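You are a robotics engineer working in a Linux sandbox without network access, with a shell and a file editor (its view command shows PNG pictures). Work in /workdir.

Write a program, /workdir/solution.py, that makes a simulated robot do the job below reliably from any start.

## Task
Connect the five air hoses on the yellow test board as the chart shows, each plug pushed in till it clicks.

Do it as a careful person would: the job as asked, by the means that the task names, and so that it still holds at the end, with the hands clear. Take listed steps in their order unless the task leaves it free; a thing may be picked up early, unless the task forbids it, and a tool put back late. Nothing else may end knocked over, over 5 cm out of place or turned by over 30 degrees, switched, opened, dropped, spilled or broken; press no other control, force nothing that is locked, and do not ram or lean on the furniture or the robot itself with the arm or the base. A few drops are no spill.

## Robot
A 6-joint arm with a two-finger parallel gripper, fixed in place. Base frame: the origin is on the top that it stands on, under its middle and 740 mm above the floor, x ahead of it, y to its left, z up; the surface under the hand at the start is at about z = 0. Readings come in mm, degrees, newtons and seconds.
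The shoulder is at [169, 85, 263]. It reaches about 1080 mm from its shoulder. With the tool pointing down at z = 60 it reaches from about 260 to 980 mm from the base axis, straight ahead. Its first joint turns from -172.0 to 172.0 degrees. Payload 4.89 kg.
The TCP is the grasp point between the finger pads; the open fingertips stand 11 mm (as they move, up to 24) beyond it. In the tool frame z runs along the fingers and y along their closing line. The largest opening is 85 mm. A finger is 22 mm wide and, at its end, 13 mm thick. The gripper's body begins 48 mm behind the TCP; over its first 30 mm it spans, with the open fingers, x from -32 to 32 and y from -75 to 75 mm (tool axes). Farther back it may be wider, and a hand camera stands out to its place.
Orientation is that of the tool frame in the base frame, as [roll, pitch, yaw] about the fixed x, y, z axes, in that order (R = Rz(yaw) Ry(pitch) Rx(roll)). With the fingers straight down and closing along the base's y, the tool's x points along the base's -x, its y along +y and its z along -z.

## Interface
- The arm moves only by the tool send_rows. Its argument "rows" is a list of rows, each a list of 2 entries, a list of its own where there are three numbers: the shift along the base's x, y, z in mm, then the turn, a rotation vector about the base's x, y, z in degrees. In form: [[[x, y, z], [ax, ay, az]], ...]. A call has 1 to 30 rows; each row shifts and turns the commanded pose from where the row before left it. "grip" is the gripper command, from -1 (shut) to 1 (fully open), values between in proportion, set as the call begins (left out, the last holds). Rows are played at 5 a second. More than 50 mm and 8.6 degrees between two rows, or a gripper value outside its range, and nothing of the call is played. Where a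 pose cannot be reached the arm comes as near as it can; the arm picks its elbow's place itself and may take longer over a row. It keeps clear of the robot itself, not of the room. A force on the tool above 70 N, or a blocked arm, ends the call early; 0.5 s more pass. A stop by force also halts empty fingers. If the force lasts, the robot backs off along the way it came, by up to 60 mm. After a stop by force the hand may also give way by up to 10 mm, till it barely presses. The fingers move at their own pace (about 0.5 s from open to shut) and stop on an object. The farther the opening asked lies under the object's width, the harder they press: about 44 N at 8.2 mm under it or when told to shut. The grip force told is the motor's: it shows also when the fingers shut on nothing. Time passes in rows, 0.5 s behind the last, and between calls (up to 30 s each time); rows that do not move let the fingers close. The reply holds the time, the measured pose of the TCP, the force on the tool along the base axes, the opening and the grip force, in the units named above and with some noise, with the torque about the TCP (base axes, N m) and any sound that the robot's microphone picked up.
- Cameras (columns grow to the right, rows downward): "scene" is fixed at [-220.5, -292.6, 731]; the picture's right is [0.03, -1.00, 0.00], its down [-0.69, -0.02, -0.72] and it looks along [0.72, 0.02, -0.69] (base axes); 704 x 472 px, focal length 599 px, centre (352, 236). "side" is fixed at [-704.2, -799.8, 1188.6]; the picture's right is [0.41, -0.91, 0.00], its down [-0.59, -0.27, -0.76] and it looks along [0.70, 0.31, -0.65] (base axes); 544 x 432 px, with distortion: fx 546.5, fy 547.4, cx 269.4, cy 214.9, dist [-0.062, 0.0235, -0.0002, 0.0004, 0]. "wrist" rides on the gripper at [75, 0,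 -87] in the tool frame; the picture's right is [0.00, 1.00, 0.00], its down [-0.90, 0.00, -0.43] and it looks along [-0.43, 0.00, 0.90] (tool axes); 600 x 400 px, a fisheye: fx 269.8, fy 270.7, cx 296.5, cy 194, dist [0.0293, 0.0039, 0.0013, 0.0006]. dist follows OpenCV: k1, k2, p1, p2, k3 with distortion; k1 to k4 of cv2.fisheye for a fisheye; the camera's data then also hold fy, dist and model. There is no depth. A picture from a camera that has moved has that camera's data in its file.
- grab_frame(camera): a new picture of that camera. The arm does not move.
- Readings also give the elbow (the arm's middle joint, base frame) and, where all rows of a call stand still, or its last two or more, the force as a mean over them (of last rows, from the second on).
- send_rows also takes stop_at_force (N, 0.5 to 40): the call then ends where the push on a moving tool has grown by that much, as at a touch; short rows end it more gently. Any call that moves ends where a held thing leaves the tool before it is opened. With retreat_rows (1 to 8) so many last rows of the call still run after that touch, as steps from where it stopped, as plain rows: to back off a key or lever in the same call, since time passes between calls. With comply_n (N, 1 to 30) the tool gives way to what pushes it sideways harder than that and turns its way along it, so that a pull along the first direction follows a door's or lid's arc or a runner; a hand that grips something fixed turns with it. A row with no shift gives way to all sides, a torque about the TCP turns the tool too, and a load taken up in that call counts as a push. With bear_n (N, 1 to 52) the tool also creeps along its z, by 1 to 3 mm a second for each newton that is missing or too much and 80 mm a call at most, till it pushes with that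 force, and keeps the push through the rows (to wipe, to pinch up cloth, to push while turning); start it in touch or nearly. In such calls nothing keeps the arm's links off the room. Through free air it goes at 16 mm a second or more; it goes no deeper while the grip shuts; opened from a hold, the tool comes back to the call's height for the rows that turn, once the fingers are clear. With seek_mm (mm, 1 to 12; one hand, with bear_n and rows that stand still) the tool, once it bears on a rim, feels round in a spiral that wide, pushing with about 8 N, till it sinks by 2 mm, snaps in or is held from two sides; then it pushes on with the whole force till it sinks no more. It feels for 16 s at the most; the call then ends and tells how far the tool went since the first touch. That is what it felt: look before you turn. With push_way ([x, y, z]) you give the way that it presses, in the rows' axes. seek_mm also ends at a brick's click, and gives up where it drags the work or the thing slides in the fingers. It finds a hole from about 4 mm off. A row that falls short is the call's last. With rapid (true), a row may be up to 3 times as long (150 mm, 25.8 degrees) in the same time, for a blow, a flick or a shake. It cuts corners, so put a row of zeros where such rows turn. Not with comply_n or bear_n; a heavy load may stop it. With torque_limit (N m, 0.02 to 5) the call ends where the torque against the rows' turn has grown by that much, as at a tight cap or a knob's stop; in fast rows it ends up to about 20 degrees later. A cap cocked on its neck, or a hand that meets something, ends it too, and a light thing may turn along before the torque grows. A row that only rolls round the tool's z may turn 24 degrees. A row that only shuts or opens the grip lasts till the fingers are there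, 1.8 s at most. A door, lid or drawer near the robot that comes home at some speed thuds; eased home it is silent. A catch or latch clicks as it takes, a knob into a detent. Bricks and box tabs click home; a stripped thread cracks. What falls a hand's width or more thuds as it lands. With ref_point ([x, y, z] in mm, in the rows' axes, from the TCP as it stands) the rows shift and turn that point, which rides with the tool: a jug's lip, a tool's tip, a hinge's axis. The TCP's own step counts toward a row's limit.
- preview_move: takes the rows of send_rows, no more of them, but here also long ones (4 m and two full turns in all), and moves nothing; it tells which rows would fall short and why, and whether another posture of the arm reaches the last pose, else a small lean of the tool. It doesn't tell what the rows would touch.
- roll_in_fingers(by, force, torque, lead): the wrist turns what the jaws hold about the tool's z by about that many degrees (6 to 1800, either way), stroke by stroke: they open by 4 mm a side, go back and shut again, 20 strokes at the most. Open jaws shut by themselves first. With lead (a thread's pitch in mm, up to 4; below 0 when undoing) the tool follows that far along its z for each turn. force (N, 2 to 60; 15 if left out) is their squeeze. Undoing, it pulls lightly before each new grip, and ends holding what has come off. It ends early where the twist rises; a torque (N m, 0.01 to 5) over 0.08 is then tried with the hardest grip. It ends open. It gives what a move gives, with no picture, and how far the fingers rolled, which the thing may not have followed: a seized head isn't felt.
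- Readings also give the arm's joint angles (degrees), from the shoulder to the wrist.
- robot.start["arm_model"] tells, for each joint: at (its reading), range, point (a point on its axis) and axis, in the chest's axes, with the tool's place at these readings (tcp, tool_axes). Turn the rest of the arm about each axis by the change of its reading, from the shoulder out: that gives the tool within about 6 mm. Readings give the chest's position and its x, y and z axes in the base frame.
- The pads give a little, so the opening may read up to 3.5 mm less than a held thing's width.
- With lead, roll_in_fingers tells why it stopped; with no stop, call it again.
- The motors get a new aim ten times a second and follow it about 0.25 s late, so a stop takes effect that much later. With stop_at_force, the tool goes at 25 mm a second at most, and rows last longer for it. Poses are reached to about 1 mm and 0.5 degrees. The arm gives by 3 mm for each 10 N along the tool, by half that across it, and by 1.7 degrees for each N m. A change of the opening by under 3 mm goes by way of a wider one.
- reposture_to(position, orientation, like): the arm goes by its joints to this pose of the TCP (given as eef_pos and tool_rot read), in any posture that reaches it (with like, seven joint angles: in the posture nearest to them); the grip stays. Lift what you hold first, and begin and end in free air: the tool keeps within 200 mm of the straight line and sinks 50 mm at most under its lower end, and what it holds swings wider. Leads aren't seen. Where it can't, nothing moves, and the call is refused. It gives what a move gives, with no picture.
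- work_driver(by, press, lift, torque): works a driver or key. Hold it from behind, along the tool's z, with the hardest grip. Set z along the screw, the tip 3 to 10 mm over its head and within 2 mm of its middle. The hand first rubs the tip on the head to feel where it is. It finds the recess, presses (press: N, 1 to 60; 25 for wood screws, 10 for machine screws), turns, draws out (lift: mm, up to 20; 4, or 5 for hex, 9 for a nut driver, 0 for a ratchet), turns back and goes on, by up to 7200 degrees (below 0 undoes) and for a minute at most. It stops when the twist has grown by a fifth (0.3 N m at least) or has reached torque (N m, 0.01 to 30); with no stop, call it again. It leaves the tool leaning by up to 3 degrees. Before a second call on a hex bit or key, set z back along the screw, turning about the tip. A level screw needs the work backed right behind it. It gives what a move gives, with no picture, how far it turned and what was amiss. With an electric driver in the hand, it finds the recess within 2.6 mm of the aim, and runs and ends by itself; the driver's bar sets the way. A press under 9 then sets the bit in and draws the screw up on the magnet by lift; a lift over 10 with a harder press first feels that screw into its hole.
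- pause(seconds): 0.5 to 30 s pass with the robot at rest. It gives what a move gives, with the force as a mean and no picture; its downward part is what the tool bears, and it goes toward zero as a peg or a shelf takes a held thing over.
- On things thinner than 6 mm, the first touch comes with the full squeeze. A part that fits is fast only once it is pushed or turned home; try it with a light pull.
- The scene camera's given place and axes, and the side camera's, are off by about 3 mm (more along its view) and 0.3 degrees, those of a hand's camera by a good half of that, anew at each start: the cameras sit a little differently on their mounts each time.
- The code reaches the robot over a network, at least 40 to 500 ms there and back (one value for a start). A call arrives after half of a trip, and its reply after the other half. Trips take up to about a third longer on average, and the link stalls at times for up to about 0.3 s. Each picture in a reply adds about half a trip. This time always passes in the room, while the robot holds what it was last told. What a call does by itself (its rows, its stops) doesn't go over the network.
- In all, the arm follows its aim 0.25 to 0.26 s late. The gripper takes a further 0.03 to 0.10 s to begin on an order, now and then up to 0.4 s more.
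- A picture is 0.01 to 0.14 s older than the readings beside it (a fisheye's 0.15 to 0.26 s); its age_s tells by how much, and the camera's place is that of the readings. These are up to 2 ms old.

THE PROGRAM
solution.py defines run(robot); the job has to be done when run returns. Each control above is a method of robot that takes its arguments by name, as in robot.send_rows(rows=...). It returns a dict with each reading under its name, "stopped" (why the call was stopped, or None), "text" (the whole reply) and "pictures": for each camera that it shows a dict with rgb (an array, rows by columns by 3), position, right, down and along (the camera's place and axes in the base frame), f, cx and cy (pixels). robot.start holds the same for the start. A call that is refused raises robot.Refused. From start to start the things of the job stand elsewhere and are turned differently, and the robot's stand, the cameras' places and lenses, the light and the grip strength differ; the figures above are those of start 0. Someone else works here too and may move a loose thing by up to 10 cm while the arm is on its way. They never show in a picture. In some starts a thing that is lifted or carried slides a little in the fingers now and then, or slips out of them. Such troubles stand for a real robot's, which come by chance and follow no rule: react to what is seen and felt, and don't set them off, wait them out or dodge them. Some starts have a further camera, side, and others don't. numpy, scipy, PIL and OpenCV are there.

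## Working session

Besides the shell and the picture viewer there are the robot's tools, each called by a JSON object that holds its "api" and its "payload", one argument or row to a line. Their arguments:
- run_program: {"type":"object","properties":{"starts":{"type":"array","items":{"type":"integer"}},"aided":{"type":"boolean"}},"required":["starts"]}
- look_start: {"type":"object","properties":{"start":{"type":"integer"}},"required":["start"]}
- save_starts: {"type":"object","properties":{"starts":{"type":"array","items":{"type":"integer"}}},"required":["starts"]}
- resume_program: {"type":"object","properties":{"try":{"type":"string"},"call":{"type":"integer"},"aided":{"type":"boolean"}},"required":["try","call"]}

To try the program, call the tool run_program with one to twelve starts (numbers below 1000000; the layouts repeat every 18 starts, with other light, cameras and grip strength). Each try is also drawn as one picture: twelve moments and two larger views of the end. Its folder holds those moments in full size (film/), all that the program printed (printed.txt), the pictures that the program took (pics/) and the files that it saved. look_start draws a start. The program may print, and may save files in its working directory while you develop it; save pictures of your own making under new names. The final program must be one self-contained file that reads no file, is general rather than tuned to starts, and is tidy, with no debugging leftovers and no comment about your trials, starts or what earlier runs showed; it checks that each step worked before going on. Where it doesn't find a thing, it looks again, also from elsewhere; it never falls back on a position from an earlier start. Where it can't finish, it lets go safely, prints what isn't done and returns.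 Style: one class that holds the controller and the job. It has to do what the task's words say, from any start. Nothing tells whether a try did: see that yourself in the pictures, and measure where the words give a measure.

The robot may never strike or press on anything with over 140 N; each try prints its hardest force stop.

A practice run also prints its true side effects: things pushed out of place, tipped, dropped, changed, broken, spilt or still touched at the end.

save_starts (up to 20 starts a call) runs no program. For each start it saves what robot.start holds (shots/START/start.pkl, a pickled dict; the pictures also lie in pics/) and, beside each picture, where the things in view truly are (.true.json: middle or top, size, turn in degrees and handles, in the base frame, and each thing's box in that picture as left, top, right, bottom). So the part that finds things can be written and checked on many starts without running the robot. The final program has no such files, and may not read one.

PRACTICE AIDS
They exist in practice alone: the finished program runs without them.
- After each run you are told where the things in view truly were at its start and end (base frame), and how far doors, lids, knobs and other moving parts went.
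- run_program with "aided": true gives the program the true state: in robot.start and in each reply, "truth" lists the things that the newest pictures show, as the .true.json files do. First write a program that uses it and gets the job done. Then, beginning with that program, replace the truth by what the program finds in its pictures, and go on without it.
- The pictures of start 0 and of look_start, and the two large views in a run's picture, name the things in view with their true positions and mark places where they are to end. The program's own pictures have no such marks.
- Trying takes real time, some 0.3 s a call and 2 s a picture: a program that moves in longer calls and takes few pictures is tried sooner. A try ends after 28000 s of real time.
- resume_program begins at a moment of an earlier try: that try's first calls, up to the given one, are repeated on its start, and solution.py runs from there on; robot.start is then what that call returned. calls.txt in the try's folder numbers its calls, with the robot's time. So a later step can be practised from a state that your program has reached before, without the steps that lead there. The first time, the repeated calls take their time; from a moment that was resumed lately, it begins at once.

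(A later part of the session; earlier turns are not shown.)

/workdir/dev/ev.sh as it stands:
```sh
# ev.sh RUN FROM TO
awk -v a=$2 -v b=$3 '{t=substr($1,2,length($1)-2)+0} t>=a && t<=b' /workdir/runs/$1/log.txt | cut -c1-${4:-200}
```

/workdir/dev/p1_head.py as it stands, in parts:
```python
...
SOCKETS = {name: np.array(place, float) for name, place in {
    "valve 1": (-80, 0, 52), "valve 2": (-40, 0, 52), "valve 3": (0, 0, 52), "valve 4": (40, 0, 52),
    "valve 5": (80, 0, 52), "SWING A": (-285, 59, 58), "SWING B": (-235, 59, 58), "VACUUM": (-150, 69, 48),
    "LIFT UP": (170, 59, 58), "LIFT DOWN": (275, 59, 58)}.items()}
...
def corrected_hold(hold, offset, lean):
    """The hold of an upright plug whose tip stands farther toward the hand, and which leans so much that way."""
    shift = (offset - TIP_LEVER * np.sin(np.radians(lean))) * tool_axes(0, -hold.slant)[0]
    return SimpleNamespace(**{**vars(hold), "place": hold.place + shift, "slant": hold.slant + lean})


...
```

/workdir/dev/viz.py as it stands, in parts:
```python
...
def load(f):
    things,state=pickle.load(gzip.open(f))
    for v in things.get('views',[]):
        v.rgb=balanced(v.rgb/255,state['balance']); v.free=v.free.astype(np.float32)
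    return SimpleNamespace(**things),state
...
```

{"api": "run_program", "payload": {
  "starts": [32,33,20,22,27,34,35,26],
  "aided": true
}}

```text
start 32: the program ran to its end; ended at 970 s after 386 calls; force stops 0; side effects: none; picture: runs/024_start32/film.png
truly, at the start (base frame, mm): green air hose middle [64.0, 340.0, 34.0]; green hose plug middle [102.0, 160.0, 7.0], turned 89.0 degrees; green hose plug middle [-33.0, 495.0, 50.0], turned -166.0 degrees; orange air hose middle [210.0, 549.0, 4.0]; orange hose plug middle [245.0, 361.0, 7.0], turned -84.0 degrees; orange hose plug middle [176.0, 737.0, 7.0], turned -77.0 degrees; yellow air hose middle [126.0, 430.0, 18.0]; yellow hose plug middle [-44.0, 363.0, 40.0], turned -84.0 degrees; yellow hose plug middle [263.0, 555.0, 8.0], turned 138.0 degrees; red air hose middle [162.0, 417.0, 11.0]; red hose plug middle [230.0, 239.0, 7.0], turned 111.0 degrees; red hose plug middle [94.0, 596.0, 7.0], turned 110.0 degrees; blue air hose middle [205.0, 353.0, 5.0]; blue hose plug middle [184.0, 163.0, 7.0], turned -86.0 degrees; blue hose plug middle [227.0, 543.0, 7.0], turned 82.0 degrees
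truly, at the end (base frame, mm): green air hose middle [-1.0, 305.0, 152.0]; green hose plug middle [-30.0, 195.0, 67.0], turned 110.0 degrees; green hose plug middle [29.0, 400.0, 61.0], turned -22.0 degrees; orange air hose middle [7.0, 350.0, 153.0]; orange hose plug middle [-29.0, 245.0, 68.0], turned 89.0 degrees; orange hose plug middle [29.0, 440.0, 61.0], turned -22.0 degrees; yellow air hose middle [5.0, 415.0, 151.0]; yellow hose plug middle [-39.0, 330.0, 57.0], turned 87.0 degrees; yellow hose plug middle [28.0, 480.0, 61.0], turned -26.0 degrees; red air hose middle [1.0, 585.0, 162.0]; red hose plug middle [29.0, 520.0, 61.0], turned 70.0 degrees; red hose plug middle [-29.0, 650.0, 67.0], turned 40.0 degrees; blue air hose middle [-4.0, 654.0, 154.0]; blue hose plug middle [29.0, 560.0, 61.0], turned 171.0 degrees; blue hose plug middle [-29.0, 755.0, 67.0], turned 25.0 degrees; air plan chart middle [-195.0, 421.0, 133.0], turned 95.0 degrees
[456] MISHAP0 rock valve 1 14 11.21 ['snap'] None
[772] MISHAP0 free end not at once 2
[856] MISHAP0 rock SWING B 14 7.0 [] None
[860] MISHAP0 rock SWING B 14 7.33 [] None
[861] MISHAP0 no click SWING B
[890] MISHAP0 rock SWING B 8 7.96 [] None
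[893] MISHAP0 rock SWING B 10 8.24 [] None
[895] MISHAP0 no click SWING B
[920] MISHAP0 rock SWING B 14 8.52 [] None
[924] MISHAP0 rock SWING B 13 9.83 [] None
[926] MISHAP0 no click SWING B
[949] MISHAP0 rock SWING B 14 11.74 ['snap'] None
[970] SEATED 10 True setbacks 0

start 33: the program ran to its end; ended at 975 s after 362 calls; force stops 0; side effects: none; picture: runs/024_start33/film.png
truly, at the start (base frame, mm): green air hose middle [147.0, 353.0, 12.0]; green hose plug middle [147.0, 162.0, 7.0], turned 87.0 degrees; green hose plug middle [135.0, 543.0, 8.0], turned 96.0 degrees; orange air hose middle [210.0, 561.0, 4.0]; orange hose plug middle [202.0, 370.0, 7.0], turned -99.0 degrees; orange hose plug middle [212.0, 752.0, 7.0], turned -93.0 degrees; yellow air hose middle [128.0, 363.0, 4.0]; yellow hose plug middle [180.0, 179.0, 7.0], turned -73.0 degrees; yellow hose plug middle [85.0, 549.0, 7.0], turned -84.0 degrees; red air hose middle [67.0, 395.0, 34.0]; red hose plug middle [-88.0, 296.0, 35.0], turned 14.0 degrees; red hose plug middle [191.0, 531.0, 7.0], turned 13.0 degrees; blue air hose middle [253.0, 427.0, 4.0]; blue hose plug middle [262.0, 236.0, 7.0], turned -74.0 degrees; blue hose plug middle [244.0, 617.0, 7.0], turned -109.0 degrees
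truly, at the end (base frame, mm): green air hose middle [-8.0, 304.0, 152.0]; green hose plug middle [-30.0, 195.0, 67.0], turned 118.0 degrees; green hose plug middle [29.0, 400.0, 61.0], turned -22.0 degrees; orange air hose middle [-2.0, 350.0, 154.0]; orange hose plug middle [29.0, 440.0, 61.0], turned 162.0 degrees; orange hose plug middle [-29.0, 245.0, 67.0], turned -62.0 degrees; yellow air hose middle [-8.0, 408.0, 154.0]; yellow hose plug middle [29.0, 480.0, 61.0], turned 59.0 degrees; yellow hose plug middle [-40.0, 330.0, 57.0], turned -3.0 degrees; red air hose middle [0.0, 586.0, 161.0]; red hose plug middle [-30.0, 650.0, 67.0], turned -141.0 degrees; red hose plug middle [29.0, 520.0, 61.0], turned -109.0 degrees; blue air hose middle [-7.0, 654.0, 153.0]; blue hose plug middle [-29.0, 755.0, 67.0], turned 166.0 degrees; blue hose plug middle [29.0, 560.0, 61.0], turned -10.0 degrees; air plan chart middle [-210.0, 414.0, 133.0], turned 99.0 degrees
[974] SEATED 10 True setbacks 0

start 20: the program ran to its end; ended at 861 s after 337 calls; force stops 0; side effects: none; picture: runs/024_start20/film.png
truly, at the start (base frame, mm): green air hose middle [-15.0, 377.0, 38.0]; green hose plug middle [156.0, 406.0, 14.0], turned 36.0 degrees; green hose plug middle [-158.0, 267.0, 10.0], turned 3.0 degrees; orange air hose middle [162.0, 506.0, 5.0]; orange hose plug middle [183.0, 316.0, 7.0], turned -88.0 degrees; orange hose plug middle [127.0, 693.0, 8.0], turned 73.0 degrees; yellow air hose middle [136.0, 375.0, 6.0]; yellow hose plug middle [86.0, 191.0, 7.0], turned -88.0 degrees; yellow hose plug middle [208.0, 552.0, 8.0], turned 63.0 degrees; red air hose middle [129.0, 450.0, 8.0]; red hose plug middle [234.0, 295.0, 8.0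], turned 133.0 degrees; red hose plug middle [84.0, 630.0, 7.0], turned -92.0 degrees; blue air hose middle [109.0, 569.0, 7.0]; blue hose plug middle [82.0, 382.0, 14.0], turned -180.0 degrees; blue hose plug middle [173.0, 748.0, 7.0], turned -113.0 degrees
truly, at the end (base frame, mm): green air hose middle [-15.0, 292.0, 148.0]; green hose plug middle [29.0, 399.0, 61.0], turned -24.0 degrees; green hose plug middle [-30.0, 195.0, 67.0], turned 151.0 degrees; orange air hose middle [-2.0, 348.0, 154.0]; orange hose plug middle [29.0, 440.0, 61.0], turned 165.0 degrees; orange hose plug middle [-29.0, 245.0, 67.0], turned -92.0 degrees; yellow air hose middle [19.0, 432.0, 98.0]; yellow hose plug middle [-40.0, 331.0, 57.0], turned -145.0 degrees; yellow hose plug middle [29.0, 480.0, 62.0], turned -113.0 degrees; red air hose middle [0.0, 585.0, 162.0]; red hose plug middle [29.0, 520.0, 62.0], turned 71.0 degrees; red hose plug middle [-30.0, 650.0, 67.0], turned 39.0 degrees; blue air hose middle [-5.0, 655.0, 154.0]; blue hose plug middle [-29.0, 755.0, 68.0], turned -165.0 degrees; blue hose plug middle [29.0, 560.0, 61.0], turned -16.0 degrees; air plan chart middle [-222.0, 431.0, 133.0], turned 74.0 degrees
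[179] MISHAP0 rock valve 4 14 12.32 ['snap'] None
[681] MISHAP0 rock SWING B 14 12.57 ['snap'] None
[861] SEATED 10 True setbacks 0

start 22: the program ran to its end; ended at 1051 s after 351 calls; force stops 0; side effects: none; picture: runs/024_start22/film.png
truly, at the start (base frame, mm): green air hose middle [693.0, -5.0, 8.0]; green hose plug middle [507.0, 41.0, 7.0], turned 72.0 degrees; green hose plug middle [879.0, -46.0, 7.0], turned -101.0 degrees; orange air hose middle [840.0, -86.0, 4.0]; orange hose plug middle [655.0, -135.0, 7.0], turned -173.0 degrees; orange hose plug middle [1026.0, -44.0, 7.0], turned -174.0 degrees; yellow air hose middle [682.0, 14.0, 5.0]; yellow hose plug middle [493.0, -6.0, 7.0], turned 128.0 degrees; yellow hose plug middle [872.0, 18.0, 18.0], turned -131.0 degrees; red air hose middle [895.0, 135.0, 34.0]; red hose plug middle [998.0, 259.0, 12.0], turned -171.0 degrees; red hose plug middle [899.0, -34.0, 7.0], turned -72.0 degrees; blue air hose middle [694.0, -83.0, 6.0]; blue hose plug middle [506.0, -59.0, 7.0], turned -168.0 degrees; blue hose plug middle [873.0, -144.0, 8.0], turned -29.0 degrees; air plan chart middle [812.0, 381.0, 133.0], turned -5.0 degrees
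truly, at the end (base frame, mm): green air hose middle [550.0, 151.0, 153.0]; green hose plug middle [649.0, 121.0, 61.0], turned 124.0 degrees; green hose plug middle [445.0, 179.0, 67.0], turned 132.0 degrees; orange air hose middle [595.0, 146.0, 154.0]; orange hose plug middle [495.0, 179.0, 67.0], turned -15.0 degrees; orange hose plug middle [690.0, 121.0, 61.0], turned -107.0 degrees; yellow air hose middle [669.0, 142.0, 145.0]; yellow hose plug middle [580.0, 189.0, 57.0], turned 76.0 degrees; yellow hose plug middle [730.0, 121.0, 61.0], turned 147.0 degrees; red air hose middle [836.0, 150.0, 162.0]; red hose plug middle [900.0, 179.0, 67.0], turned 107.0 degrees; red hose plug middle [770.0, 121.0, 62.0], turned 150.0 degrees; blue air hose middle [906.0, 152.0, 154.0]; blue hose plug middle [811.0, 121.0, 61.0], turned 119.0 degrees; blue hose plug middle [1005.0, 179.0, 67.0], turned -9.0 degrees; air plan chart middle [809.0, 371.0, 133.0], turned -7.0 degrees
[191] MISHAP0 heard ['thud']
[460] MISHAP0 rock LIFT DOWN 13 10.08 [] None
[464] MISHAP0 rock LIFT DOWN 11 10.2 [] None
[467] MISHAP0 no click LIFT DOWN
[502] MISHAP0 rock LIFT DOWN 14 9.94 [] None
[506] MISHAP0 rock LIFT DOWN 14 11.51 ['snap'] None
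[1051] SEATED 10 True setbacks 0

start 27: the program ran to its end; ended at 1061 s after 400 calls; force stops 0; side effects: none; picture: runs/024_start27/film.png
truly, at the start (base frame, mm): green air hose middle [465.0, -221.0, 6.0]; green hose plug middle [284.0, -162.0, 16.0], turned 157.0 degrees; green hose plug middle [652.0, -260.0, 7.0], turned 171.0 degrees; orange air hose middle [382.0, -349.0, 7.0]; orange hose plug middle [196.0, -305.0, 7.0], turned -16.0 degrees; orange hose plug middle [570.0, -378.0, 7.0], turned -131.0 degrees; yellow air hose middle [421.0, -319.0, 4.0]; yellow hose plug middle [239.0, -373.0, 7.0], turned -159.0 degrees; yellow hose plug middle [609.0, -289.0, 7.0], turned -160.0 degrees; red air hose middle [583.0, -394.0, -31.0]; red hose plug middle [557.0, -483.0, -177.0], turned -133.0 degrees; red hose plug middle [633.0, -237.0, 11.0], turned -38.0 degrees; blue air hose middle [395.0, -191.0, 4.0]; blue hose plug middle [204.0, -188.0, 7.0], turned -169.0 degrees; blue hose plug middle [586.0, -196.0, 7.0], turned 166.0 degrees; air plan chart middle [535.0, 145.0, 133.0], turned 8.0 degrees
truly, at the end (base frame, mm): green air hose middle [293.0, -74.0, 142.0]; green hose plug middle [195.0, -70.0, 67.0], turned 80.0 degrees; green hose plug middle [399.0, -129.0, 61.0], turned -133.0 degrees; orange air hose middle [343.0, -76.0, 148.0]; orange hose plug middle [439.0, -129.0, 61.0], turned 61.0 degrees; orange hose plug middle [245.0, -70.0, 67.0], turned -106.0 degrees; yellow air hose middle [396.0, -62.0, 138.0]; yellow hose plug middle [330.0, -60.0, 57.0], turned 73.0 degrees; yellow hose plug middle [480.0, -129.0, 61.0], turned -143.0 degrees; red air hose middle [581.0, -97.0, 160.0];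 red hose plug middle [650.0, -71.0, 67.0], turned -72.0 degrees; red hose plug middle [520.0, -129.0, 61.0], turned -179.0 degrees; blue air hose middle [655.0, -95.0, 154.0]; blue hose plug middle [560.0, -129.0, 61.0], turned 114.0 degrees; blue hose plug middle [755.0, -71.0, 68.0], turned -126.0 degrees; air plan chart middle [535.0, 145.0, 133.0], turned 8.0 degrees
[758] MISHAP0 rock SWING B 7 6.59 [] None
[762] MISHAP0 rock SWING B 7 7.02 [] None
[764] MISHAP0 no click SWING B
[793] MISHAP0 rock SWING B 3 5.66 [] None
[797] MISHAP0 rock SWING B 3 6.03 [] None
[799] MISHAP0 no click SWING B
[829] MISHAP0 rock SWING B 7 6.36 [] None
[832] MISHAP0 rock SWING B 6 7.87 [] None
[928] MISHAP0 free end not at once 0
[1005] MISHAP0 rock LIFT DOWN 14 11.63 ['snap'] None
[1027] MISHAP0 press again SWING B 1.94
[1061] SEATED 10 True setbacks 0

start 34: the program ran to its end; ended at 929 s after 383 calls; force stops 0; side effects: none; picture: runs/024_start34/film.png
truly, at the start (base frame, mm): green air hose middle [819.0, -71.0, 10.0]; green hose plug middle [629.0, -53.0, 8.0], turned -2.0 degrees; green hose plug middle [1009.0, -94.0, 8.0], turned -7.0 degrees; orange air hose middle [849.0, -130.0, 8.0]; orange hose plug middle [670.0, -198.0, 7.0], turned 106.0 degrees; orange hose plug middle [1021.0, -48.0, 7.0], turned -59.0 degrees; yellow air hose middle [691.0, -50.0, 5.0]; yellow hose plug middle [509.0, 6.0, 7.0], turned 177.0 degrees; yellow hose plug middle [870.0, -115.0, 17.0], turned 111.0 degrees; red air hose middle [720.0, -14.0, 6.0]; red hose plug middle [530.0, -33.0, 8.0], turned 6.0 degrees; red hose plug middle [911.0, 7.0, 7.0], turned -179.0 degrees; blue air hose middle [829.0, -119.0, 4.0]; blue hose plug middle [639.0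, -98.0, 7.0], turned -171.0 degrees; blue hose plug middle [1018.0, -146.0, 7.0], turned 151.0 degrees
truly, at the end (base frame, mm): green air hose middle [603.0, 108.0, 147.0]; green hose plug middle [495.0, 130.0, 67.0], turned 86.0 degrees; green hose plug middle [700.0, 71.0, 62.0], turned -145.0 degrees; orange air hose middle [644.0, 98.0, 154.0]; orange hose plug middle [740.0, 70.0, 62.0], turned -178.0 degrees; orange hose plug middle [545.0, 129.0, 67.0], turned 161.0 degrees; yellow air hose middle [707.0, 94.0, 151.0]; yellow hose plug middle [780.0, 71.0, 61.0], turned -30.0 degrees; yellow hose plug middle [630.0, 139.0, 57.0], turned -106.0 degrees; red air hose middle [886.0, 100.0, 162.0]; red hose plug middle [820.0, 71.0, 61.0], turned -20.0 degrees; red hose plug middle [950.0, 130.0, 67.0], turned -88.0 degrees; blue air hose middle [957.0, 106.0, 153.0]; blue hose plug middle [860.0, 71.0, 61.0], turned 114.0 degrees; blue hose plug middle [1055.0, 130.0, 67.0], turned -28.0 degrees; air plan chart middle [811.0, 332.0, 133.0], turned 2.0 degrees
[34] MISHAP0 missing ['yellow']
Setback: the fingers did not get the red plug
[148] MISHAP RuntimeError('the fingers did not get the red plug')
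Setback: the fingers did not get the red plug
[171] MISHAP RuntimeError('the fingers did not get the red plug')
Setback: the fingers did not get the red plug
[194] MISHAP RuntimeError('the fingers did not get the red plug')
Setback: the fingers did not get the red plug
[217] MISHAP RuntimeError('the fingers did not get the red plug')
[602] MISHAP0 rock SWING A 14 12.96 ['snap'] None
[756] MISHAP0 rock valve 2 14 12.88 ['snap'] None
[929] SEATED 10 True setbacks 4

start 35: the program ran to its end; ended at 1101 s after 362 calls; force stops 0; side effects: none; picture: runs/024_start35/film.png
truly, at the start (base frame, mm): green air hose middle [121.0, 364.0, 7.0]; green hose plug middle [94.0, 175.0, 7.0], turned -70.0 degrees; green hose plug middle [168.0, 548.0, 7.0], turned 71.0 degrees; orange air hose middle [271.0, 404.0, 4.0]; orange hose plug middle [281.0, 213.0, 7.0], turned -77.0 degrees; orange hose plug middle [262.0, 595.0, 7.0], turned -88.0 degrees; yellow air hose middle [190.0, 396.0, 7.0]; yellow hose plug middle [112.0, 223.0, 7.0], turned -75.0 degrees; yellow hose plug middle [290.0, 558.0, 8.0], turned 55.0 degrees; red air hose middle [142.0, 417.0, 6.0]; red hose plug middle [218.0, 243.0, 7.0], turned 119.0 degrees; red hose plug middle [91.0, 601.0, 7.0], turned -99.0 degrees; blue air hose middle [195.0, 497.0, 4.0]; blue hose plug middle [231.0, 309.0, 7.0], turned -78.0 degrees; blue hose plug middle [153.0, 683.0, 7.0], turned -95.0 degrees
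truly, at the end (base frame, mm): green air hose middle [-18.0, 300.0, 150.0]; green hose plug middle [-30.0, 195.0, 67.0], turned 147.0 degrees; green hose plug middle [29.0, 399.0, 62.0], turned -23.0 degrees; orange air hose middle [-1.0, 348.0, 154.0]; orange hose plug middle [-29.0, 245.0, 67.0], turned 90.0 degrees; orange hose plug middle [29.0, 440.0, 61.0], turned -17.0 degrees; yellow air hose middle [1.0, 407.0, 154.0]; yellow hose plug middle [28.0, 480.0, 62.0], turned 60.0 degrees; yellow hose plug middle [-39.0, 330.0, 57.0], turned 3.0 degrees; red air hose middle [1.0, 584.0, 162.0]; red hose plug middle [29.0, 519.0, 62.0], turned 71.0 degrees; red hose plug middle [-30.0, 650.0, 67.0], turned 38.0 degrees; blue air hose middle [-4.0, 654.0, 154.0]; blue hose plug middle [-29.0, 755.0, 68.0], turned -153.0 degrees; blue hose plug middle [29.0, 560.0, 61.0], turned -9.0 degrees; air plan chart middle [-233.0, 439.0, 133.0], turned 100.0 degrees
[222] MISHAP0 rock valve 4 14 10.86 ['snap'] None
[648] MISHAP0 rock LIFT DOWN 14 11.27 ['snap'] None
[752] MISHAP0 rock valve 1 14 11.43 ['snap'] None
[1031] MISHAP0 rock SWING B 14 9.47 [] None
[1035] MISHAP0 rock SWING B 14 10.02 ['snap'] None
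[1058] MISHAP0 press again SWING B 1.36
[1101] SEATED 10 True setbacks 0

start 26: the program ran to its end; ended at 809 s after 315 calls; force stops 0; side effects: none; picture: runs/024_start26/film.png
truly, at the start (base frame, mm): green air hose middle [153.0, 444.0, 7.0]; green hose plug middle [132.0, 255.0, 7.0], turned -81.0 degrees; green hose plug middle [192.0, 630.0, 8.0], turned 75.0 degrees; orange air hose middle [233.0, 568.0, 4.0]; orange hose plug middle [285.0, 386.0, 7.0], turned -67.0 degrees; orange hose plug middle [202.0, 757.0, 7.0], turned -92.0 degrees; yellow air hose middle [224.0, 413.0, 4.0]; yellow hose plug middle [274.0, 228.0, 7.0], turned -67.0 degrees; yellow hose plug middle [164.0, 594.0, 7.0], turned -71.0 degrees; red air hose middle [100.0, 520.0, 10.0]; red hose plug middle [56.0, 335.0, 21.0], turned 44.0 degrees; red hose plug middle [135.0, 707.0, 7.0], turned -120.0 degrees; blue air hose middle [220.0, 411.0, 7.0]; blue hose plug middle [219.0, 221.0, 7.0], turned -73.0 degrees; blue hose plug middle [240.0, 601.0, 8.0], turned 80.0 degrees
truly, at the end (base frame, mm): green air hose middle [-7.0, 302.0, 152.0]; green hose plug middle [29.0, 400.0, 61.0], turned 157.0 degrees; green hose plug middle [-30.0, 195.0, 67.0], turned -68.0 degrees; orange air hose middle [0.0, 348.0, 154.0]; orange hose plug middle [-29.0, 245.0, 68.0], turned 88.0 degrees; orange hose plug middle [29.0, 440.0, 61.0], turned -16.0 degrees; yellow air hose middle [1.0, 407.0, 154.0]; yellow hose plug middle [28.0, 480.0, 61.0], turned 59.0 degrees; yellow hose plug middle [-39.0, 330.0, 57.0], turned -1.0 degrees; red air hose middle [0.0, 584.0, 162.0]; red hose plug middle [29.0, 520.0, 61.0], turned 76.0 degrees; red hose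 plug middle [-30.0, 650.0, 67.0], turned 29.0 degrees; blue air hose middle [-5.0, 654.0, 154.0]; blue hose plug middle [29.0, 560.0, 61.0], turned 164.0 degrees; blue hose plug middle [-30.0, 755.0, 68.0], turned 16.0 degrees; air plan chart middle [-228.0, 429.0, 133.0], turned 86.0 degrees
[619] MISHAP0 rock SWING A 9 11.18 ['snap'] None
[787] MISHAP0 rock SWING B 14 11.47 ['snap'] None
[809] SEATED 10 True setbacks 0
```

```bash
cd /workdir/dev; sh ev.sh 024_start22 0 260 190; echo; sh ev.sh 024_start34 0 260 190
```

```text
[26] calibration 28 0.08 [730.15, 120.06, -0.07] -0.02 [-1.87, 1.32, -2.07, 0.1, 0.14, -0.04]
[43] grasps yellow[141, -103, 20]=25r yellow[-236, -126, 7]=2 green[-221, -81, 7]=2 green[148, -166, 7]=30or orange[-73, -255, 7]=54b orange[296, -165, 7]=3 red[169, -154, 7]=31g blue[-223, 
[43] moves  {'red'} g-221a=-24 r169=-9 g148a=4 b-223a=8 r169a=24 y-236a=34 g>y b>o
[43] CHOSE green aside 
[71]  plug [-221.0, -80.8, 7.7] [162.0, -0.0, 3.0] [0.12, 0.1, 0.11] 0.22 1.0 true off [0.1, -1.0, -0.6, -0.5, -0.1]
[71] grasp 2.09 {}
[79] hold 14.1 33.0 [-3.81, 0.0, 22.24] 41.8
[79] lane 15.42 [105.0, -155.0, 4.0] 180
[79] steer 5.91 [165, 165, 165, 180, 180, 180, 180, 180, 180, 180, 180, 180, 180, 180, 180, 180, 180, 180] 15.9
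[116] grasps yellow[140, -103, 19]=22 yellow[-236, -127, 7]=37g green[53, -121, 7]=45y green[-326, -156, 7]=2 orange[-73, -255, 7]=52b orange[295, -165, 7]=2 red[153, -155, 7]=4 blue[-230, -
[116] moves  {'red'} r153=-39 r153a=-6 b-230a=-5 g-326a=2 y140a=4 y-236a=19 b>o
[116] CHOSE red  
[144]  plug [152.9, -154.4, 7.6] [283.0, 0.0, -2.0] [0.12, 0.13, 0.1] 0.69 1.0 true off [-0.9, -0.3, -0.5, -0.7, 0.4]
[144] grasp 3.82 {}
[152] hold 14.1 32.9 [-6.56, -0.0, 21.95] 42.0
[152] landing 9.88 valve 4 315.0 6.0
[152] steer 29.84 [270, 270, 240, 225, 225, 225, 225, 225, 210, 195, 180, 165, 150, 135, 135, 135, 135, 135, 150, 150] 15.9
[177]  plug [39.9, 0.3, 92.8] [150.0, 90.0, 0.0] [14.1] -1.93 0.7 true off [-0.8, 0.3, -0.2, 2.6, -1.5]
[188] feel 1 True -0.54
[188] lean -0.89 1.0 41.11
[191] MISHAP0 heard ['thud']
[194] push True 2.64 [0.35, 0.36] [0.3, -0.1, -0.2] []
[198] seek  it sank and bears again, or is h 10.08 [-0.25, 0.89] ['snap']
[200] press True 9.97 [0.2, 0.4, 1.2] ['snap']
[211] landed [-8.3, -33.15, 18.0] 314.67 281.12
[224]  plug [236.1, -197.9, 15.7] [307.0, 41.0, 1.0] [0.13, 0.13, 0.13] 0.74 1.0 true off [-1.7, 0.6, -0.1, -0.3, 4.9]
[224] grasp 2.92 {}
[233] hold 14.1 33.0 [-2.8, 0.0, 20.68] 42.19
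[233] steer 17.25 [293, 290, 268, 256, 263, 271, 269, 277, 285] 7.5
[242]  plug [170.0, 59.7, 99.8] [-75.0, 90.0, 0.0] [14.1] 1.71 0.91 true off [2.3, 0.4, -2.3, 1.6, -5.8]
[252] feel 1 True -2.78
[252] lean -4.56 1.0 37.64
[257] push True 3.05 [-0.04, -0.04] [0.3, 0.6, 0.0] []

[20] calibration 30 0.06 [779.87, 70.86, 0.0] -0.04 [-1.3, 0.42, 2.29, 0.12, -0.01, -0.13]
[34] MISHAP0 missing ['yellow']
[57] grasps green[-149, -124, 7]=10 green[228, -165, 7]=7 orange[241, -119, 7]=2 red[-249, -104, 7]=7y red[129, -65, 7]=inf blue[-139, -170, 7]=2 blue[237, -217, 7]=6
[57] moves   r-249=78 g228a=100 g-149a=102 r-249a=111 b237a=118 o241a=154 g>o o>b
[57] CHOSE red  
[71]  plug [-247.4, -104.1, 7.6] [185.0, 2.0, -1.0] [0.13, 0.12, 0.12] 0.44 0.99 true off [-0.1, -0.3, 0.5, 1.4, -1.4]
[71] grasp 3.91 {}
[77] hold 14.0 22.1 [-3.83, 0.0, 21.47] 48.9
[77] landing 37.34 valve 4 305.0 12.0
[77] steer 26.56 [180, 180, 180, 180, 180, 180, 180, 180, 180, 165, 150, 150, 140, 140, 140, 140, 140, 155, 155, 160] 15.9
[101]  plug [40.3, -0.2, 93.1] [160.0, 90.0, 0.0] [14.0] -1.11 0.87 true off [-0.4, -0.3, 0.3, -1.0, -2.8]
[110] feel 1 True -0.23
[110] lean -0.37 1.0 48.53
[114] push True 2.25 [-0.21, 0.2] [1.7, 1.3, -0.2] []
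[118] seek  it sank and bears again, or is h 10.96 [-0.47, 0.36] ['snap']
[121] press True 10.99 [0.1, 0.1, 1.1] ['snap']
[130] landed [-34.3, -32.26, 18.0] 306.83 266.1
[141]  plug [200.4, -206.9, 17.0] [284.0, 44.0, -9.0] [0.23, 0.2, 0.24] 0.37 1.0 true off [-3.1, 0.7, 2.2, -3.4, -0.8]
[141] grasp 17.17 {'blue': 13}
[148] closed 7.8 [0.75, 0.6, -0.3]
[148] MISHAP RuntimeError('the fingers did not get the red plug')
[154] landed [11.18, -24.97, 18.0] 305.65 291.75
[165]  plug [208.9, -234.5, 13.7] [295.0, 37.0, 15.0] [0.12, 0.14, 0.12] 0.49 1.0 true off [-1.3, 0.8, 1.3, 1.1, 4.3]
[165] grasp 24.91 {'blue': 49}
[170] touch [1.48, -0.14, -5.93]
[171] closed 25.7 [0.74, -0.26, -5.97]
[171] MISHAP RuntimeError('the fingers did not get the red plug')
[177] landed [15.35, -21.17, 18.0] 305.67 291.15
[188]  plug [208.9, -234.8, 14.5] [295.0, 37.0, 14.0] [0.13, 0.14, 0.12] 0.47 1.0 true off [-1.1, 0.8, 0.5, 1.3, 4.7]
[188] grasp 49.64 {'blue': 44}
[193] touch [0.42, -0.96, -4.58]
[194] closed 25.7 [0.48, -1.27, -5.4]
[194] MISHAP RuntimeError('the fingers did not get the red plug')
[200] landed [15.33, -21.37, 18.0] 305.67 291.3
[211]  plug [209.0, -234.7, 14.1] [295.0, 37.0, 15.0] [0.12, 0.13, 0.11] 0.47 1.0 true off [-1.2, 0.7, 0.9, 1.1, 4.5]
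[211] grasp 74.48 {'blue': 47}
[216] touch [-0.08, -0.18, -4.79]
[217] closed 25.7 [-0.09, 0.5, -6.16]
[217] MISHAP RuntimeError('the fingers did not get the red plug')
[223] landed [15.02, -21.37, 18.0] 305.62 291.12
[234]  plug [208.9, -234.8, 14.8] [296.0, 37.0, 16.0] [0.12, 0.14, 0.11] 0.42 1.0 true off [-0.8, 0.8, 0.2, 0.8, 4.7]
[234] grasp 99.26 {'blue': 46}
[239] touch [1.08, 0.27, -3.29]
[241] hold 14.4 21.8 [-4.1, -0.0, 24.59] 35.16
[241] steer 31.06 [304, 313, 312, 301, 249, 258, 257, 266, 270] 9.0
[252]  plug [168.7, 58.4, 100.6] [-90.0, 90.0, 0.0] [14.4] -2.34 0.82 true off [-0.9, 0.4, -0.8, 0.0, 6.6]
```

```bash
cd /workdir/dev; sh ev.sh 024_start32 800 960 150; echo; sh ev.sh 024_start27 700 840 150; echo; sh ev.sh 024_start22 420 510 150
```

```text
[808]  plug [220.7, -54.9, 15.3] [341.0, 46.0, -10.0] [0.22, 0.15, 0.14] 0.56 1.0 true off [-2.6, 0.3, 0.8, 1.1, 4.9]
[808] grasp 27.71 {}
[815] hold 14.2 31.9 [-3.14, 0.0, 20.07] 56.12
[815] steer 56.06 [308, 297, 287, 276, 265, 265, 264, 274, 270] 32.8
[828]  plug [-234.8, 60.4, 97.3] [-90.0, 90.0, 0.0] [14.2] -3.56 0.81 true off [-3.1, -0.0, 1.8, -3.0, 3.0]
[837] feel 1 True 3.04
[837] lean 4.97 1.0 61.09
[841] push True 1.13 [-0.68, 0.11] [2.2, -1.2, -0.7] []
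[852] seek  it sank and bears again, or is h 6.74 [-0.64, -1.09] []
[856] MISHAP0 rock SWING B 14 7.0 [] None
[860] MISHAP0 rock SWING B 14 7.33 [] None
[861] press True 7.35 [-1.4, 0.4, 0.4] []
[861] MISHAP0 no click SWING B
[864]  plug [-234.4, 59.1, 97.9] [-90.0, 90.0, 0.0] [14.2] 0.28 0.74 true off [0.6, -0.4, 0.5, -3.0, -3.0]
[872] feel 1 True -0.97
[872] lean -6.58 1.0 54.5
[876] push True 1.47 [-0.62, -0.08] [0.1, -1.7, 0.6] []
[886] seek  it sank and bears again, or is h 7.82 [-1.13, -1.19] []
[890] MISHAP0 rock SWING B 8 7.96 [] None
[893] MISHAP0 rock SWING B 10 8.24 [] None
[895] press True 8.01 [-1.0, -0.3, 2.0] []
[895] MISHAP0 no click SWING B
[898]  plug [-234.8, 59.3, 98.9] [-90.0, 90.0, 0.0] [14.2] -0.54 0.82 true off [-0.4, -0.0, -1.3, -3.0, 0.0]
[906] feel 1 True -1.26
[906] lean 7.93 1.0 62.43
[910] push True 0.89 [-0.82, 0.12] [2.3, -0.2, -0.6] []
[917] seek  it sank and bears again, or is h 7.07 [-0.96, -1.08] []
[920] MISHAP0 rock SWING B 14 8.52 [] None
[924] MISHAP0 rock SWING B 13 9.83 [] None
[926] press True 9.76 [0.1, 0.3, 1.4] []
[926] MISHAP0 no click SWING B
[929]  plug [-234.1, 59.0, 99.0] [-90.0, 90.0, 0.0] [14.2] 0.37 0.47 true off [-0.4, 0.3, 2.4, -0.1, -8.9]
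[937] feel 1 True -0.78
[937] lean -6.28 1.0 56.15
[941] push True 1.51 [0.82, 0.18] [-0.2, 0.0, -1.0] []
[945] seek  it sank and bears again, or is h 9.84 [-0.87, -0.86] []
[949] MISHAP0 rock SWING B 14 11.74 ['snap'] None
[950] press True 11.78 [-1.2, 4.7, 0.3] ['snap']

[707]  plug [227.1, -52.1, 14.1] [331.0, 43.0, -27.0] [0.23, 0.23, 0.14] 0.36 1.0 true off [-1.6, -0.2, 2.5, 2.0, 7.6]
[707] grasp 34.26 {}
[713] hold 18.2 36.5 [-4.16, -0.0, 21.66] 48.94
[713] steer 52.4 [298, 288, 277, 266, 256, 245, 244, 244, 255] 27.42
[727]  plug [-234.9, 60.3, 100.6] [-104.0, 90.0, 0.0] [13.8] 0.26 0.88 true off [0.8, 0.6, 2.7, 4.5, 17.5]
[738] feel 1 True 8.18
[738] lean 13.39 0.3 52.95
[746] feel 1 True -0.27
[746] lean -0.44 1.0 52.51
[749] push True 0.88 [0.03, 0.93] [1.4, -0.4, 1.0] []
[755] seek  it sank and bears again, or is h 5.21 [0.14, -0.35] []
[758] MISHAP0 rock SWING B 7 6.59 [] None
[762] MISHAP0 rock SWING B 7 7.02 [] None
[764] press True 7.1 [0.7, 0.4, -0.1] []
[764] MISHAP0 no click SWING B
[767]  plug [-235.1, 58.7, 98.5] [-104.0, 90.0, 0.0] [13.8] -1.19 0.9 true off [-0.3, 0.1, -4.0, 0.9, 15.6]
[776] feel 1 True 0.07
[776] lean -4.89 0.6 49.58
[780] push True 1.17 [-0.03, 0.91] [-0.6, 0.6, -0.5] []
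[790] seek  it sank and bears again, or is h 4.63 [-1.4, -1.33] []
[793] MISHAP0 rock SWING B 3 5.66 [] None
[797] MISHAP0 rock SWING B 3 6.03 [] None
[799] press True 6.3 [0.1, 2.5, 1.8] []
[799] MISHAP0 no click SWING B
[802]  plug [-234.7, 59.6, 98.4] [-105.0, 90.0, 0.0] [13.8] -0.99 0.92 true off [0.6, 0.4, -5.2, 3.9, 14.8]
[810] feel 1 True -0.35
[810] lean 9.42 0.6 55.23
[815] push True 0.99 [-0.03, 0.85] [-0.3, 0.7, 2.5] []
[825] seek  it sank and bears again, or is h 4.57 [0.48, -0.7] []
[829] MISHAP0 rock SWING B 7 6.36 [] None
[832] MISHAP0 rock SWING B 6 7.87 [] None
[834] press True 9.11 [0.3, -0.7, -0.9] ['snap']

[432] feel 1 True 7.51
[432] lean 12.29 1.0 60.96
[441] feel 1 True 0.07
[441] lean 0.12 1.0 61.08
[446] push True 5.37 [-0.1, -0.04] [0.1, 0.5, -0.7] []
[456] seek  it sank and bears again, or is h 9.53 [-1.09, -1.09] []
[460] MISHAP0 rock LIFT DOWN 13 10.08 [] None
[464] MISHAP0 rock LIFT DOWN 11 10.2 [] None
[467] press True 10.18 [3.3, 0.3, 1.1] []
[467] MISHAP0 no click LIFT DOWN
[471]  plug [274.7, 58.1, 98.2] [-105.0, 90.0, 0.0] [13.9] -0.91 0.7 true off [-1.4, -0.2, -0.9, 2.9, -0.8]
[480] feel 1 True -1.3
[480] lean -7.12 1.0 53.96
[486] push True 3.39 [-0.3, 0.19] [-0.9, -0.1, 0.8] []
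[498] seek  it sank and bears again, or is h 9.61 [-1.11, -1.46] []
[502] MISHAP0 rock LIFT DOWN 14 9.94 [] None
[506] MISHAP0 rock LIFT DOWN 14 11.51 ['snap'] None
[509] press True 11.39 [-1.1, 0.2, 1.9] ['snap']
```

```bash
cd /workdir/dev; cat > o33.py <<'E'
from viz import *
import re,os
def outline_along(hold,w):
    s=np.radians(hold.slant); ax=np.array([np.sin(s),0,np.cos(s)]); pe=np.array([np.cos(s),0,-np.sin(s)])
    P=np.array([(x,0,z) for x in np.arange(-11,11.1,.25) for z in np.arange(0,24.4,.25)])-hold.place
    a,p=P@ax,P@pe
    return a[np.abs(p)<w].max(), a.max()
R=[]
for d in sorted(glob.glob('/workdir/runs/02[1-9]*_start*')):
    if int(d[14:17]) in (22,23): continue
    L=open(d+'/log.txt').read().split('\n'); cur=None
    for l in L:
        w=l.split()
        if len(w)<2: continue
        t=int(w[0][1:-1])
        if w[1]=='plug' and '90.0, 0.0]' in l:
            m=re.search(r'\[(\d+\.\d+)\] (\S+) (\S+) true off (.*)',l)
            f=f'{d}/k{t:04d}_hold.pkl'
            if not m or not os.path.exists(f): cur=None; continue
            T,s=pickle.load(gzip.open(f)); h=T['hold']; sl=np.radians(h.slant)
            if float(m[3])>.45: h.place=h.place+(float(m[2])+.5)*np.array([np.sin(sl),0,np.cos(sl)])
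            tr=eval(m[4]) if m[4]!='None' else None
            cur=dict(run=d[14:],t=t,h=h,op=float(m[1]),lean=tr and tr[4],side=tr and tr[3],ev=[],sock=min(SOCKETS,key=lambda k:np.linalg.norm((SOCKETS[k]-eval(re.search(r'plug (\[[^\]]*\])',l)[1]))[:2])))
            R.append(cur)
        elif cur:
            if w[1]=='feel': off=np.clip(float(w[4]),-11,11)
            if w[1]=='lean':
                cur['h']=corrected_hold(cur['h'],off,float(w[2])*float(w[3]))
                if cur['lean'] is not None: cur['lean']-=float(w[2])*float(w[3])
            if w[1]=='seek':
                m=re.search(r' (-?\d+\.\d+) \[',l); cur['seek']=float(m[1]); cur['snap']='snap' in l
            if w[1]=='hold': cur=None
pickle.dump(R,open('/tmp/pushes.pkl','wb'))
rows=[(23-outline_along(c['h'],2.7)[0],23-outline_along(c['h'],5)[0],c) for c in R if 'seek' in c]
for a,b,c in sorted(rows,key=lambda r:r[0]):
    if not c['snap'] or a<12.5: print(f"{a:5.1f} {b:5.1f} seek {c['seek']:5.1f} {'snap' if c['snap'] else '----'} op {c['op']} slant {c['h'].slant:.0f} lean {c['lean']:.0f} side {c['side']:.0f} {c['sock']} {c['run']} {c['t']}")
for lo,hi in ((0,9),(9,10),(10,11),(11,12),(12,13),(13,14),(14,15),(15,30)):
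    q=[c['snap'] for a,b,c in rows if lo<=a<hi and c['op']<16]; print(lo,hi,len(q),sum(q))
E
python3 o33.py
```

```text
  5.7   5.7 seek   6.7 ---- op 14.2 slant 61 lean -2 side -3 SWING B 024_start32 828
  6.1   6.1 seek   6.5 ---- op 14.2 slant 63 lean 2 side -0 SWING B 021_start13 587
  6.6   6.6 seek   7.8 ---- op 14.2 slant 55 lean 4 side -3 SWING B 024_start32 864
  7.6   7.6 seek   8.0 ---- op 14.2 slant 57 lean 3 side -3 SWING B 021_start13 622
  8.1   8.1 seek   9.3 ---- op 13.9 slant 53 lean 3 side -3 SWING B 021_start12 846
  8.5   8.5 seek   9.3 ---- op 14.0 slant 63 lean -1 side -3 SWING B 024_start26 761
  8.5   5.8 seek   7.1 ---- op 14.2 slant 62 lean -8 side -3 SWING B 024_start32 898
  8.5   6.2 seek  11.9 snap op 19.8 slant 58 lean 4 side 0 SWING B 021_start17 1100
  8.8   8.8 seek   9.6 ---- op 13.9 slant 54 lean 6 side 3 LIFT DOWN 024_start22 471
  8.8   7.3 seek  11.2 snap op 14.6 slant 56 lean 2 side 3 SWING B 021_start8 2709
  9.0   9.0 seek   9.3 ---- op 14.1 slant 63 lean -4 side -3 SWING B 024_start35 1004
  9.1   7.7 seek  10.9 snap op 19.5 slant 52 lean 5 side -4 SWING A 024_start35 817
  9.1   9.1 seek  10.1 snap op 14.0 slant 53 lean 3 side -1 VACUUM 021_start9 402
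  9.1   8.0 seek  11.6 snap op 19.3 slant 59 lean -3 side 3 SWING B 024_start33 933
  9.2   9.2 seek   4.6 ---- op 13.8 slant 55 lean 9 side 4 SWING B 024_start27 802
  9.3   9.3 seek   9.5 ---- op 13.9 slant 61 lean -1 side 3 LIFT DOWN 024_start22 419
  9.5   7.1 seek   9.8 ---- op 14.2 slant 56 lean -3 side -0 SWING B 024_start32 929
  9.6   6.3 seek   6.9 ---- op 14.2 slant 62 lean -5 side -3 SWING B 021_start13 653
  9.9   9.9 seek   4.6 ---- op 13.8 slant 50 lean 19 side 1 SWING B 024_start27 767
 10.0  10.0 seek  10.2 snap op 14.2 slant 58 lean 1 side -1 LIFT DOWN 024_start26 300
 10.5   9.3 seek  11.2 snap op 13.7 slant 46 lean -5 side -3 SWING A 024_start32 514
 10.6  10.6 seek   5.2 ---- op 13.8 slant 53 lean 14 side 4 SWING B 024_start27 727
 10.6   8.8 seek  11.1 snap op 19.9 slant 52 lean 0 side 1 LIFT DOWN 021_start12 395
 10.6   9.7 seek  10.9 snap op 14.1 slant 47 lean 3 side -2 LIFT UP 021_start9 196
 10.7   8.8 seek  11.5 snap op 14.1 slant 44 lean 2 side -1 LIFT UP 021_start17 430
 11.0   8.8 seek  10.8 snap op 13.8 slant 43 lean 2 side 1 valve 3 021_start17 243
 11.2   8.9 seek  10.7 snap op 14.0 slant 44 lean 2 side -3 SWING A 024_start33 773
 11.3   9.7 seek  11.6 snap op 14.3 slant 43 lean -2 side 0 LIFT UP 024_start33 299
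 11.3   9.2 seek  11.0 snap op 14.6 slant 50 lean -1 side 3 SWING A 021_start12 688
 11.7   9.5 seek  10.9 snap op 13.9 slant 42 lean 2 side 2 LIFT UP 024_start20 214
 11.7  11.1 seek   8.7 ---- op 13.8 slant 48 lean -1 side -0 SWING A 024_start34 576
 11.8   9.4 seek  11.2 snap op 19.4 slant 45 lean 2 side -0 SWING A 024_start22 834
 11.8   9.6 seek  11.1 snap op 14.4 slant 43 lean -1 side 0 VACUUM 021_start12 536
 11.8   9.6 seek  10.9 snap op 14.0 slant 43 lean 2 side 0 VACUUM 024_start22 665
 11.8   9.2 seek  10.0 snap op 19.0 slant 49 lean -2 side 3 LIFT DOWN 024_start34 887
 11.9   9.2 seek  11.3 snap op 14.1 slant 55 lean 3 side 0 SWING B 021_start16 902
 11.9   9.9 seek  11.5 snap op 14.0 slant 43 lean 1 side 2 LIFT UP 021_start15 278
 12.1  10.3 seek  10.8 snap op 14.5 slant 36 lean 5 side 1 LIFT UP 024_start27 155
 12.2   9.9 seek  11.1 snap op 14.1 slant 44 lean -1 side 0 VACUUM 021_start8 578
 12.3   9.9 seek  11.7 snap op 13.9 slant 51 lean -2 side -3 SWING B 024_start22 1003
 12.4  10.4 seek  11.4 snap op 14.1 slant 52 lean 1 side 2 LIFT DOWN 024_start32 662
 12.7   9.5 seek   7.7 ---- op 13.9 slant 53 lean -4 side 0 valve 2 024_start34 727
 12.9  10.2 seek   9.4 ---- op 13.8 slant 50 lean -1 side 0 LIFT DOWN 021_start14 429
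 13.2  11.1 seek   6.0 ---- op 13.8 slant 51 lean 11 side 7 SWING A 024_start26 596
 13.4  10.8 seek   6.5 ---- op 14.2 slant 48 lean 3 side 0 valve 1 024_start32 436
 13.6  10.5 seek   9.8 ---- op 14.4 slant 56 lean 9 side 6 SWING B 024_start20 660
 14.0  11.7 seek   7.2 ---- op 14.1 slant 44 lean -3 side 3 valve 4 024_start35 198
 14.3  12.6 seek   8.7 ---- op 19.3 slant 48 lean -7 side 0 LIFT DOWN 024_start27 978
 14.6  12.6 seek   7.4 ---- op 13.9 slant 40 lean -11 side 0 LIFT UP 021_start16 143
 15.1  14.3 seek   7.0 ---- op 14.1 slant 58 lean -7 side -1 LIFT DOWN 021_start15 841
 15.7  12.8 seek   7.5 ---- op 14.4 slant 51 lean -5 side 1 LIFT DOWN 024_start35 621
 16.8  14.6 seek   8.5 ---- op 13.7 slant 43 lean -4 side -1 valve 1 024_start35 724
 17.0  15.0 seek   8.2 ---- op 14.0 slant 42 lean -4 side 2 valve 4 024_start20 155
 17.8  15.9 seek   9.5 ---- op 13.9 slant 40 lean -5 side -0 valve 1 021_start14 753
 17.9  14.8 seek   8.2 ---- op 13.6 slant 53 lean -3 side -3 valve 2 021_start16 983
 18.3  15.0 seek  10.3 ---- op 19.5 slant 54 lean -5 side 3 SWING A 021_start13 270
 19.1  17.0 seek   8.3 ---- op 14.1 slant 40 lean -6 side -0 valve 5 021_start12 331
 19.2  18.0 seek   7.8 ---- op 14.1 slant 55 lean -7 side -7 SWING A 021_start9 591
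 20.0  17.1 seek   7.5 ---- op 14.3 slant 51 lean -4 side 1 LIFT DOWN 021_start13 812
0 9 10 1
9 10 6 1
10 11 6 5
11 12 9 8
12 13 12 10
13 14 16 13
14 15 20 18
15 30 72 63
```

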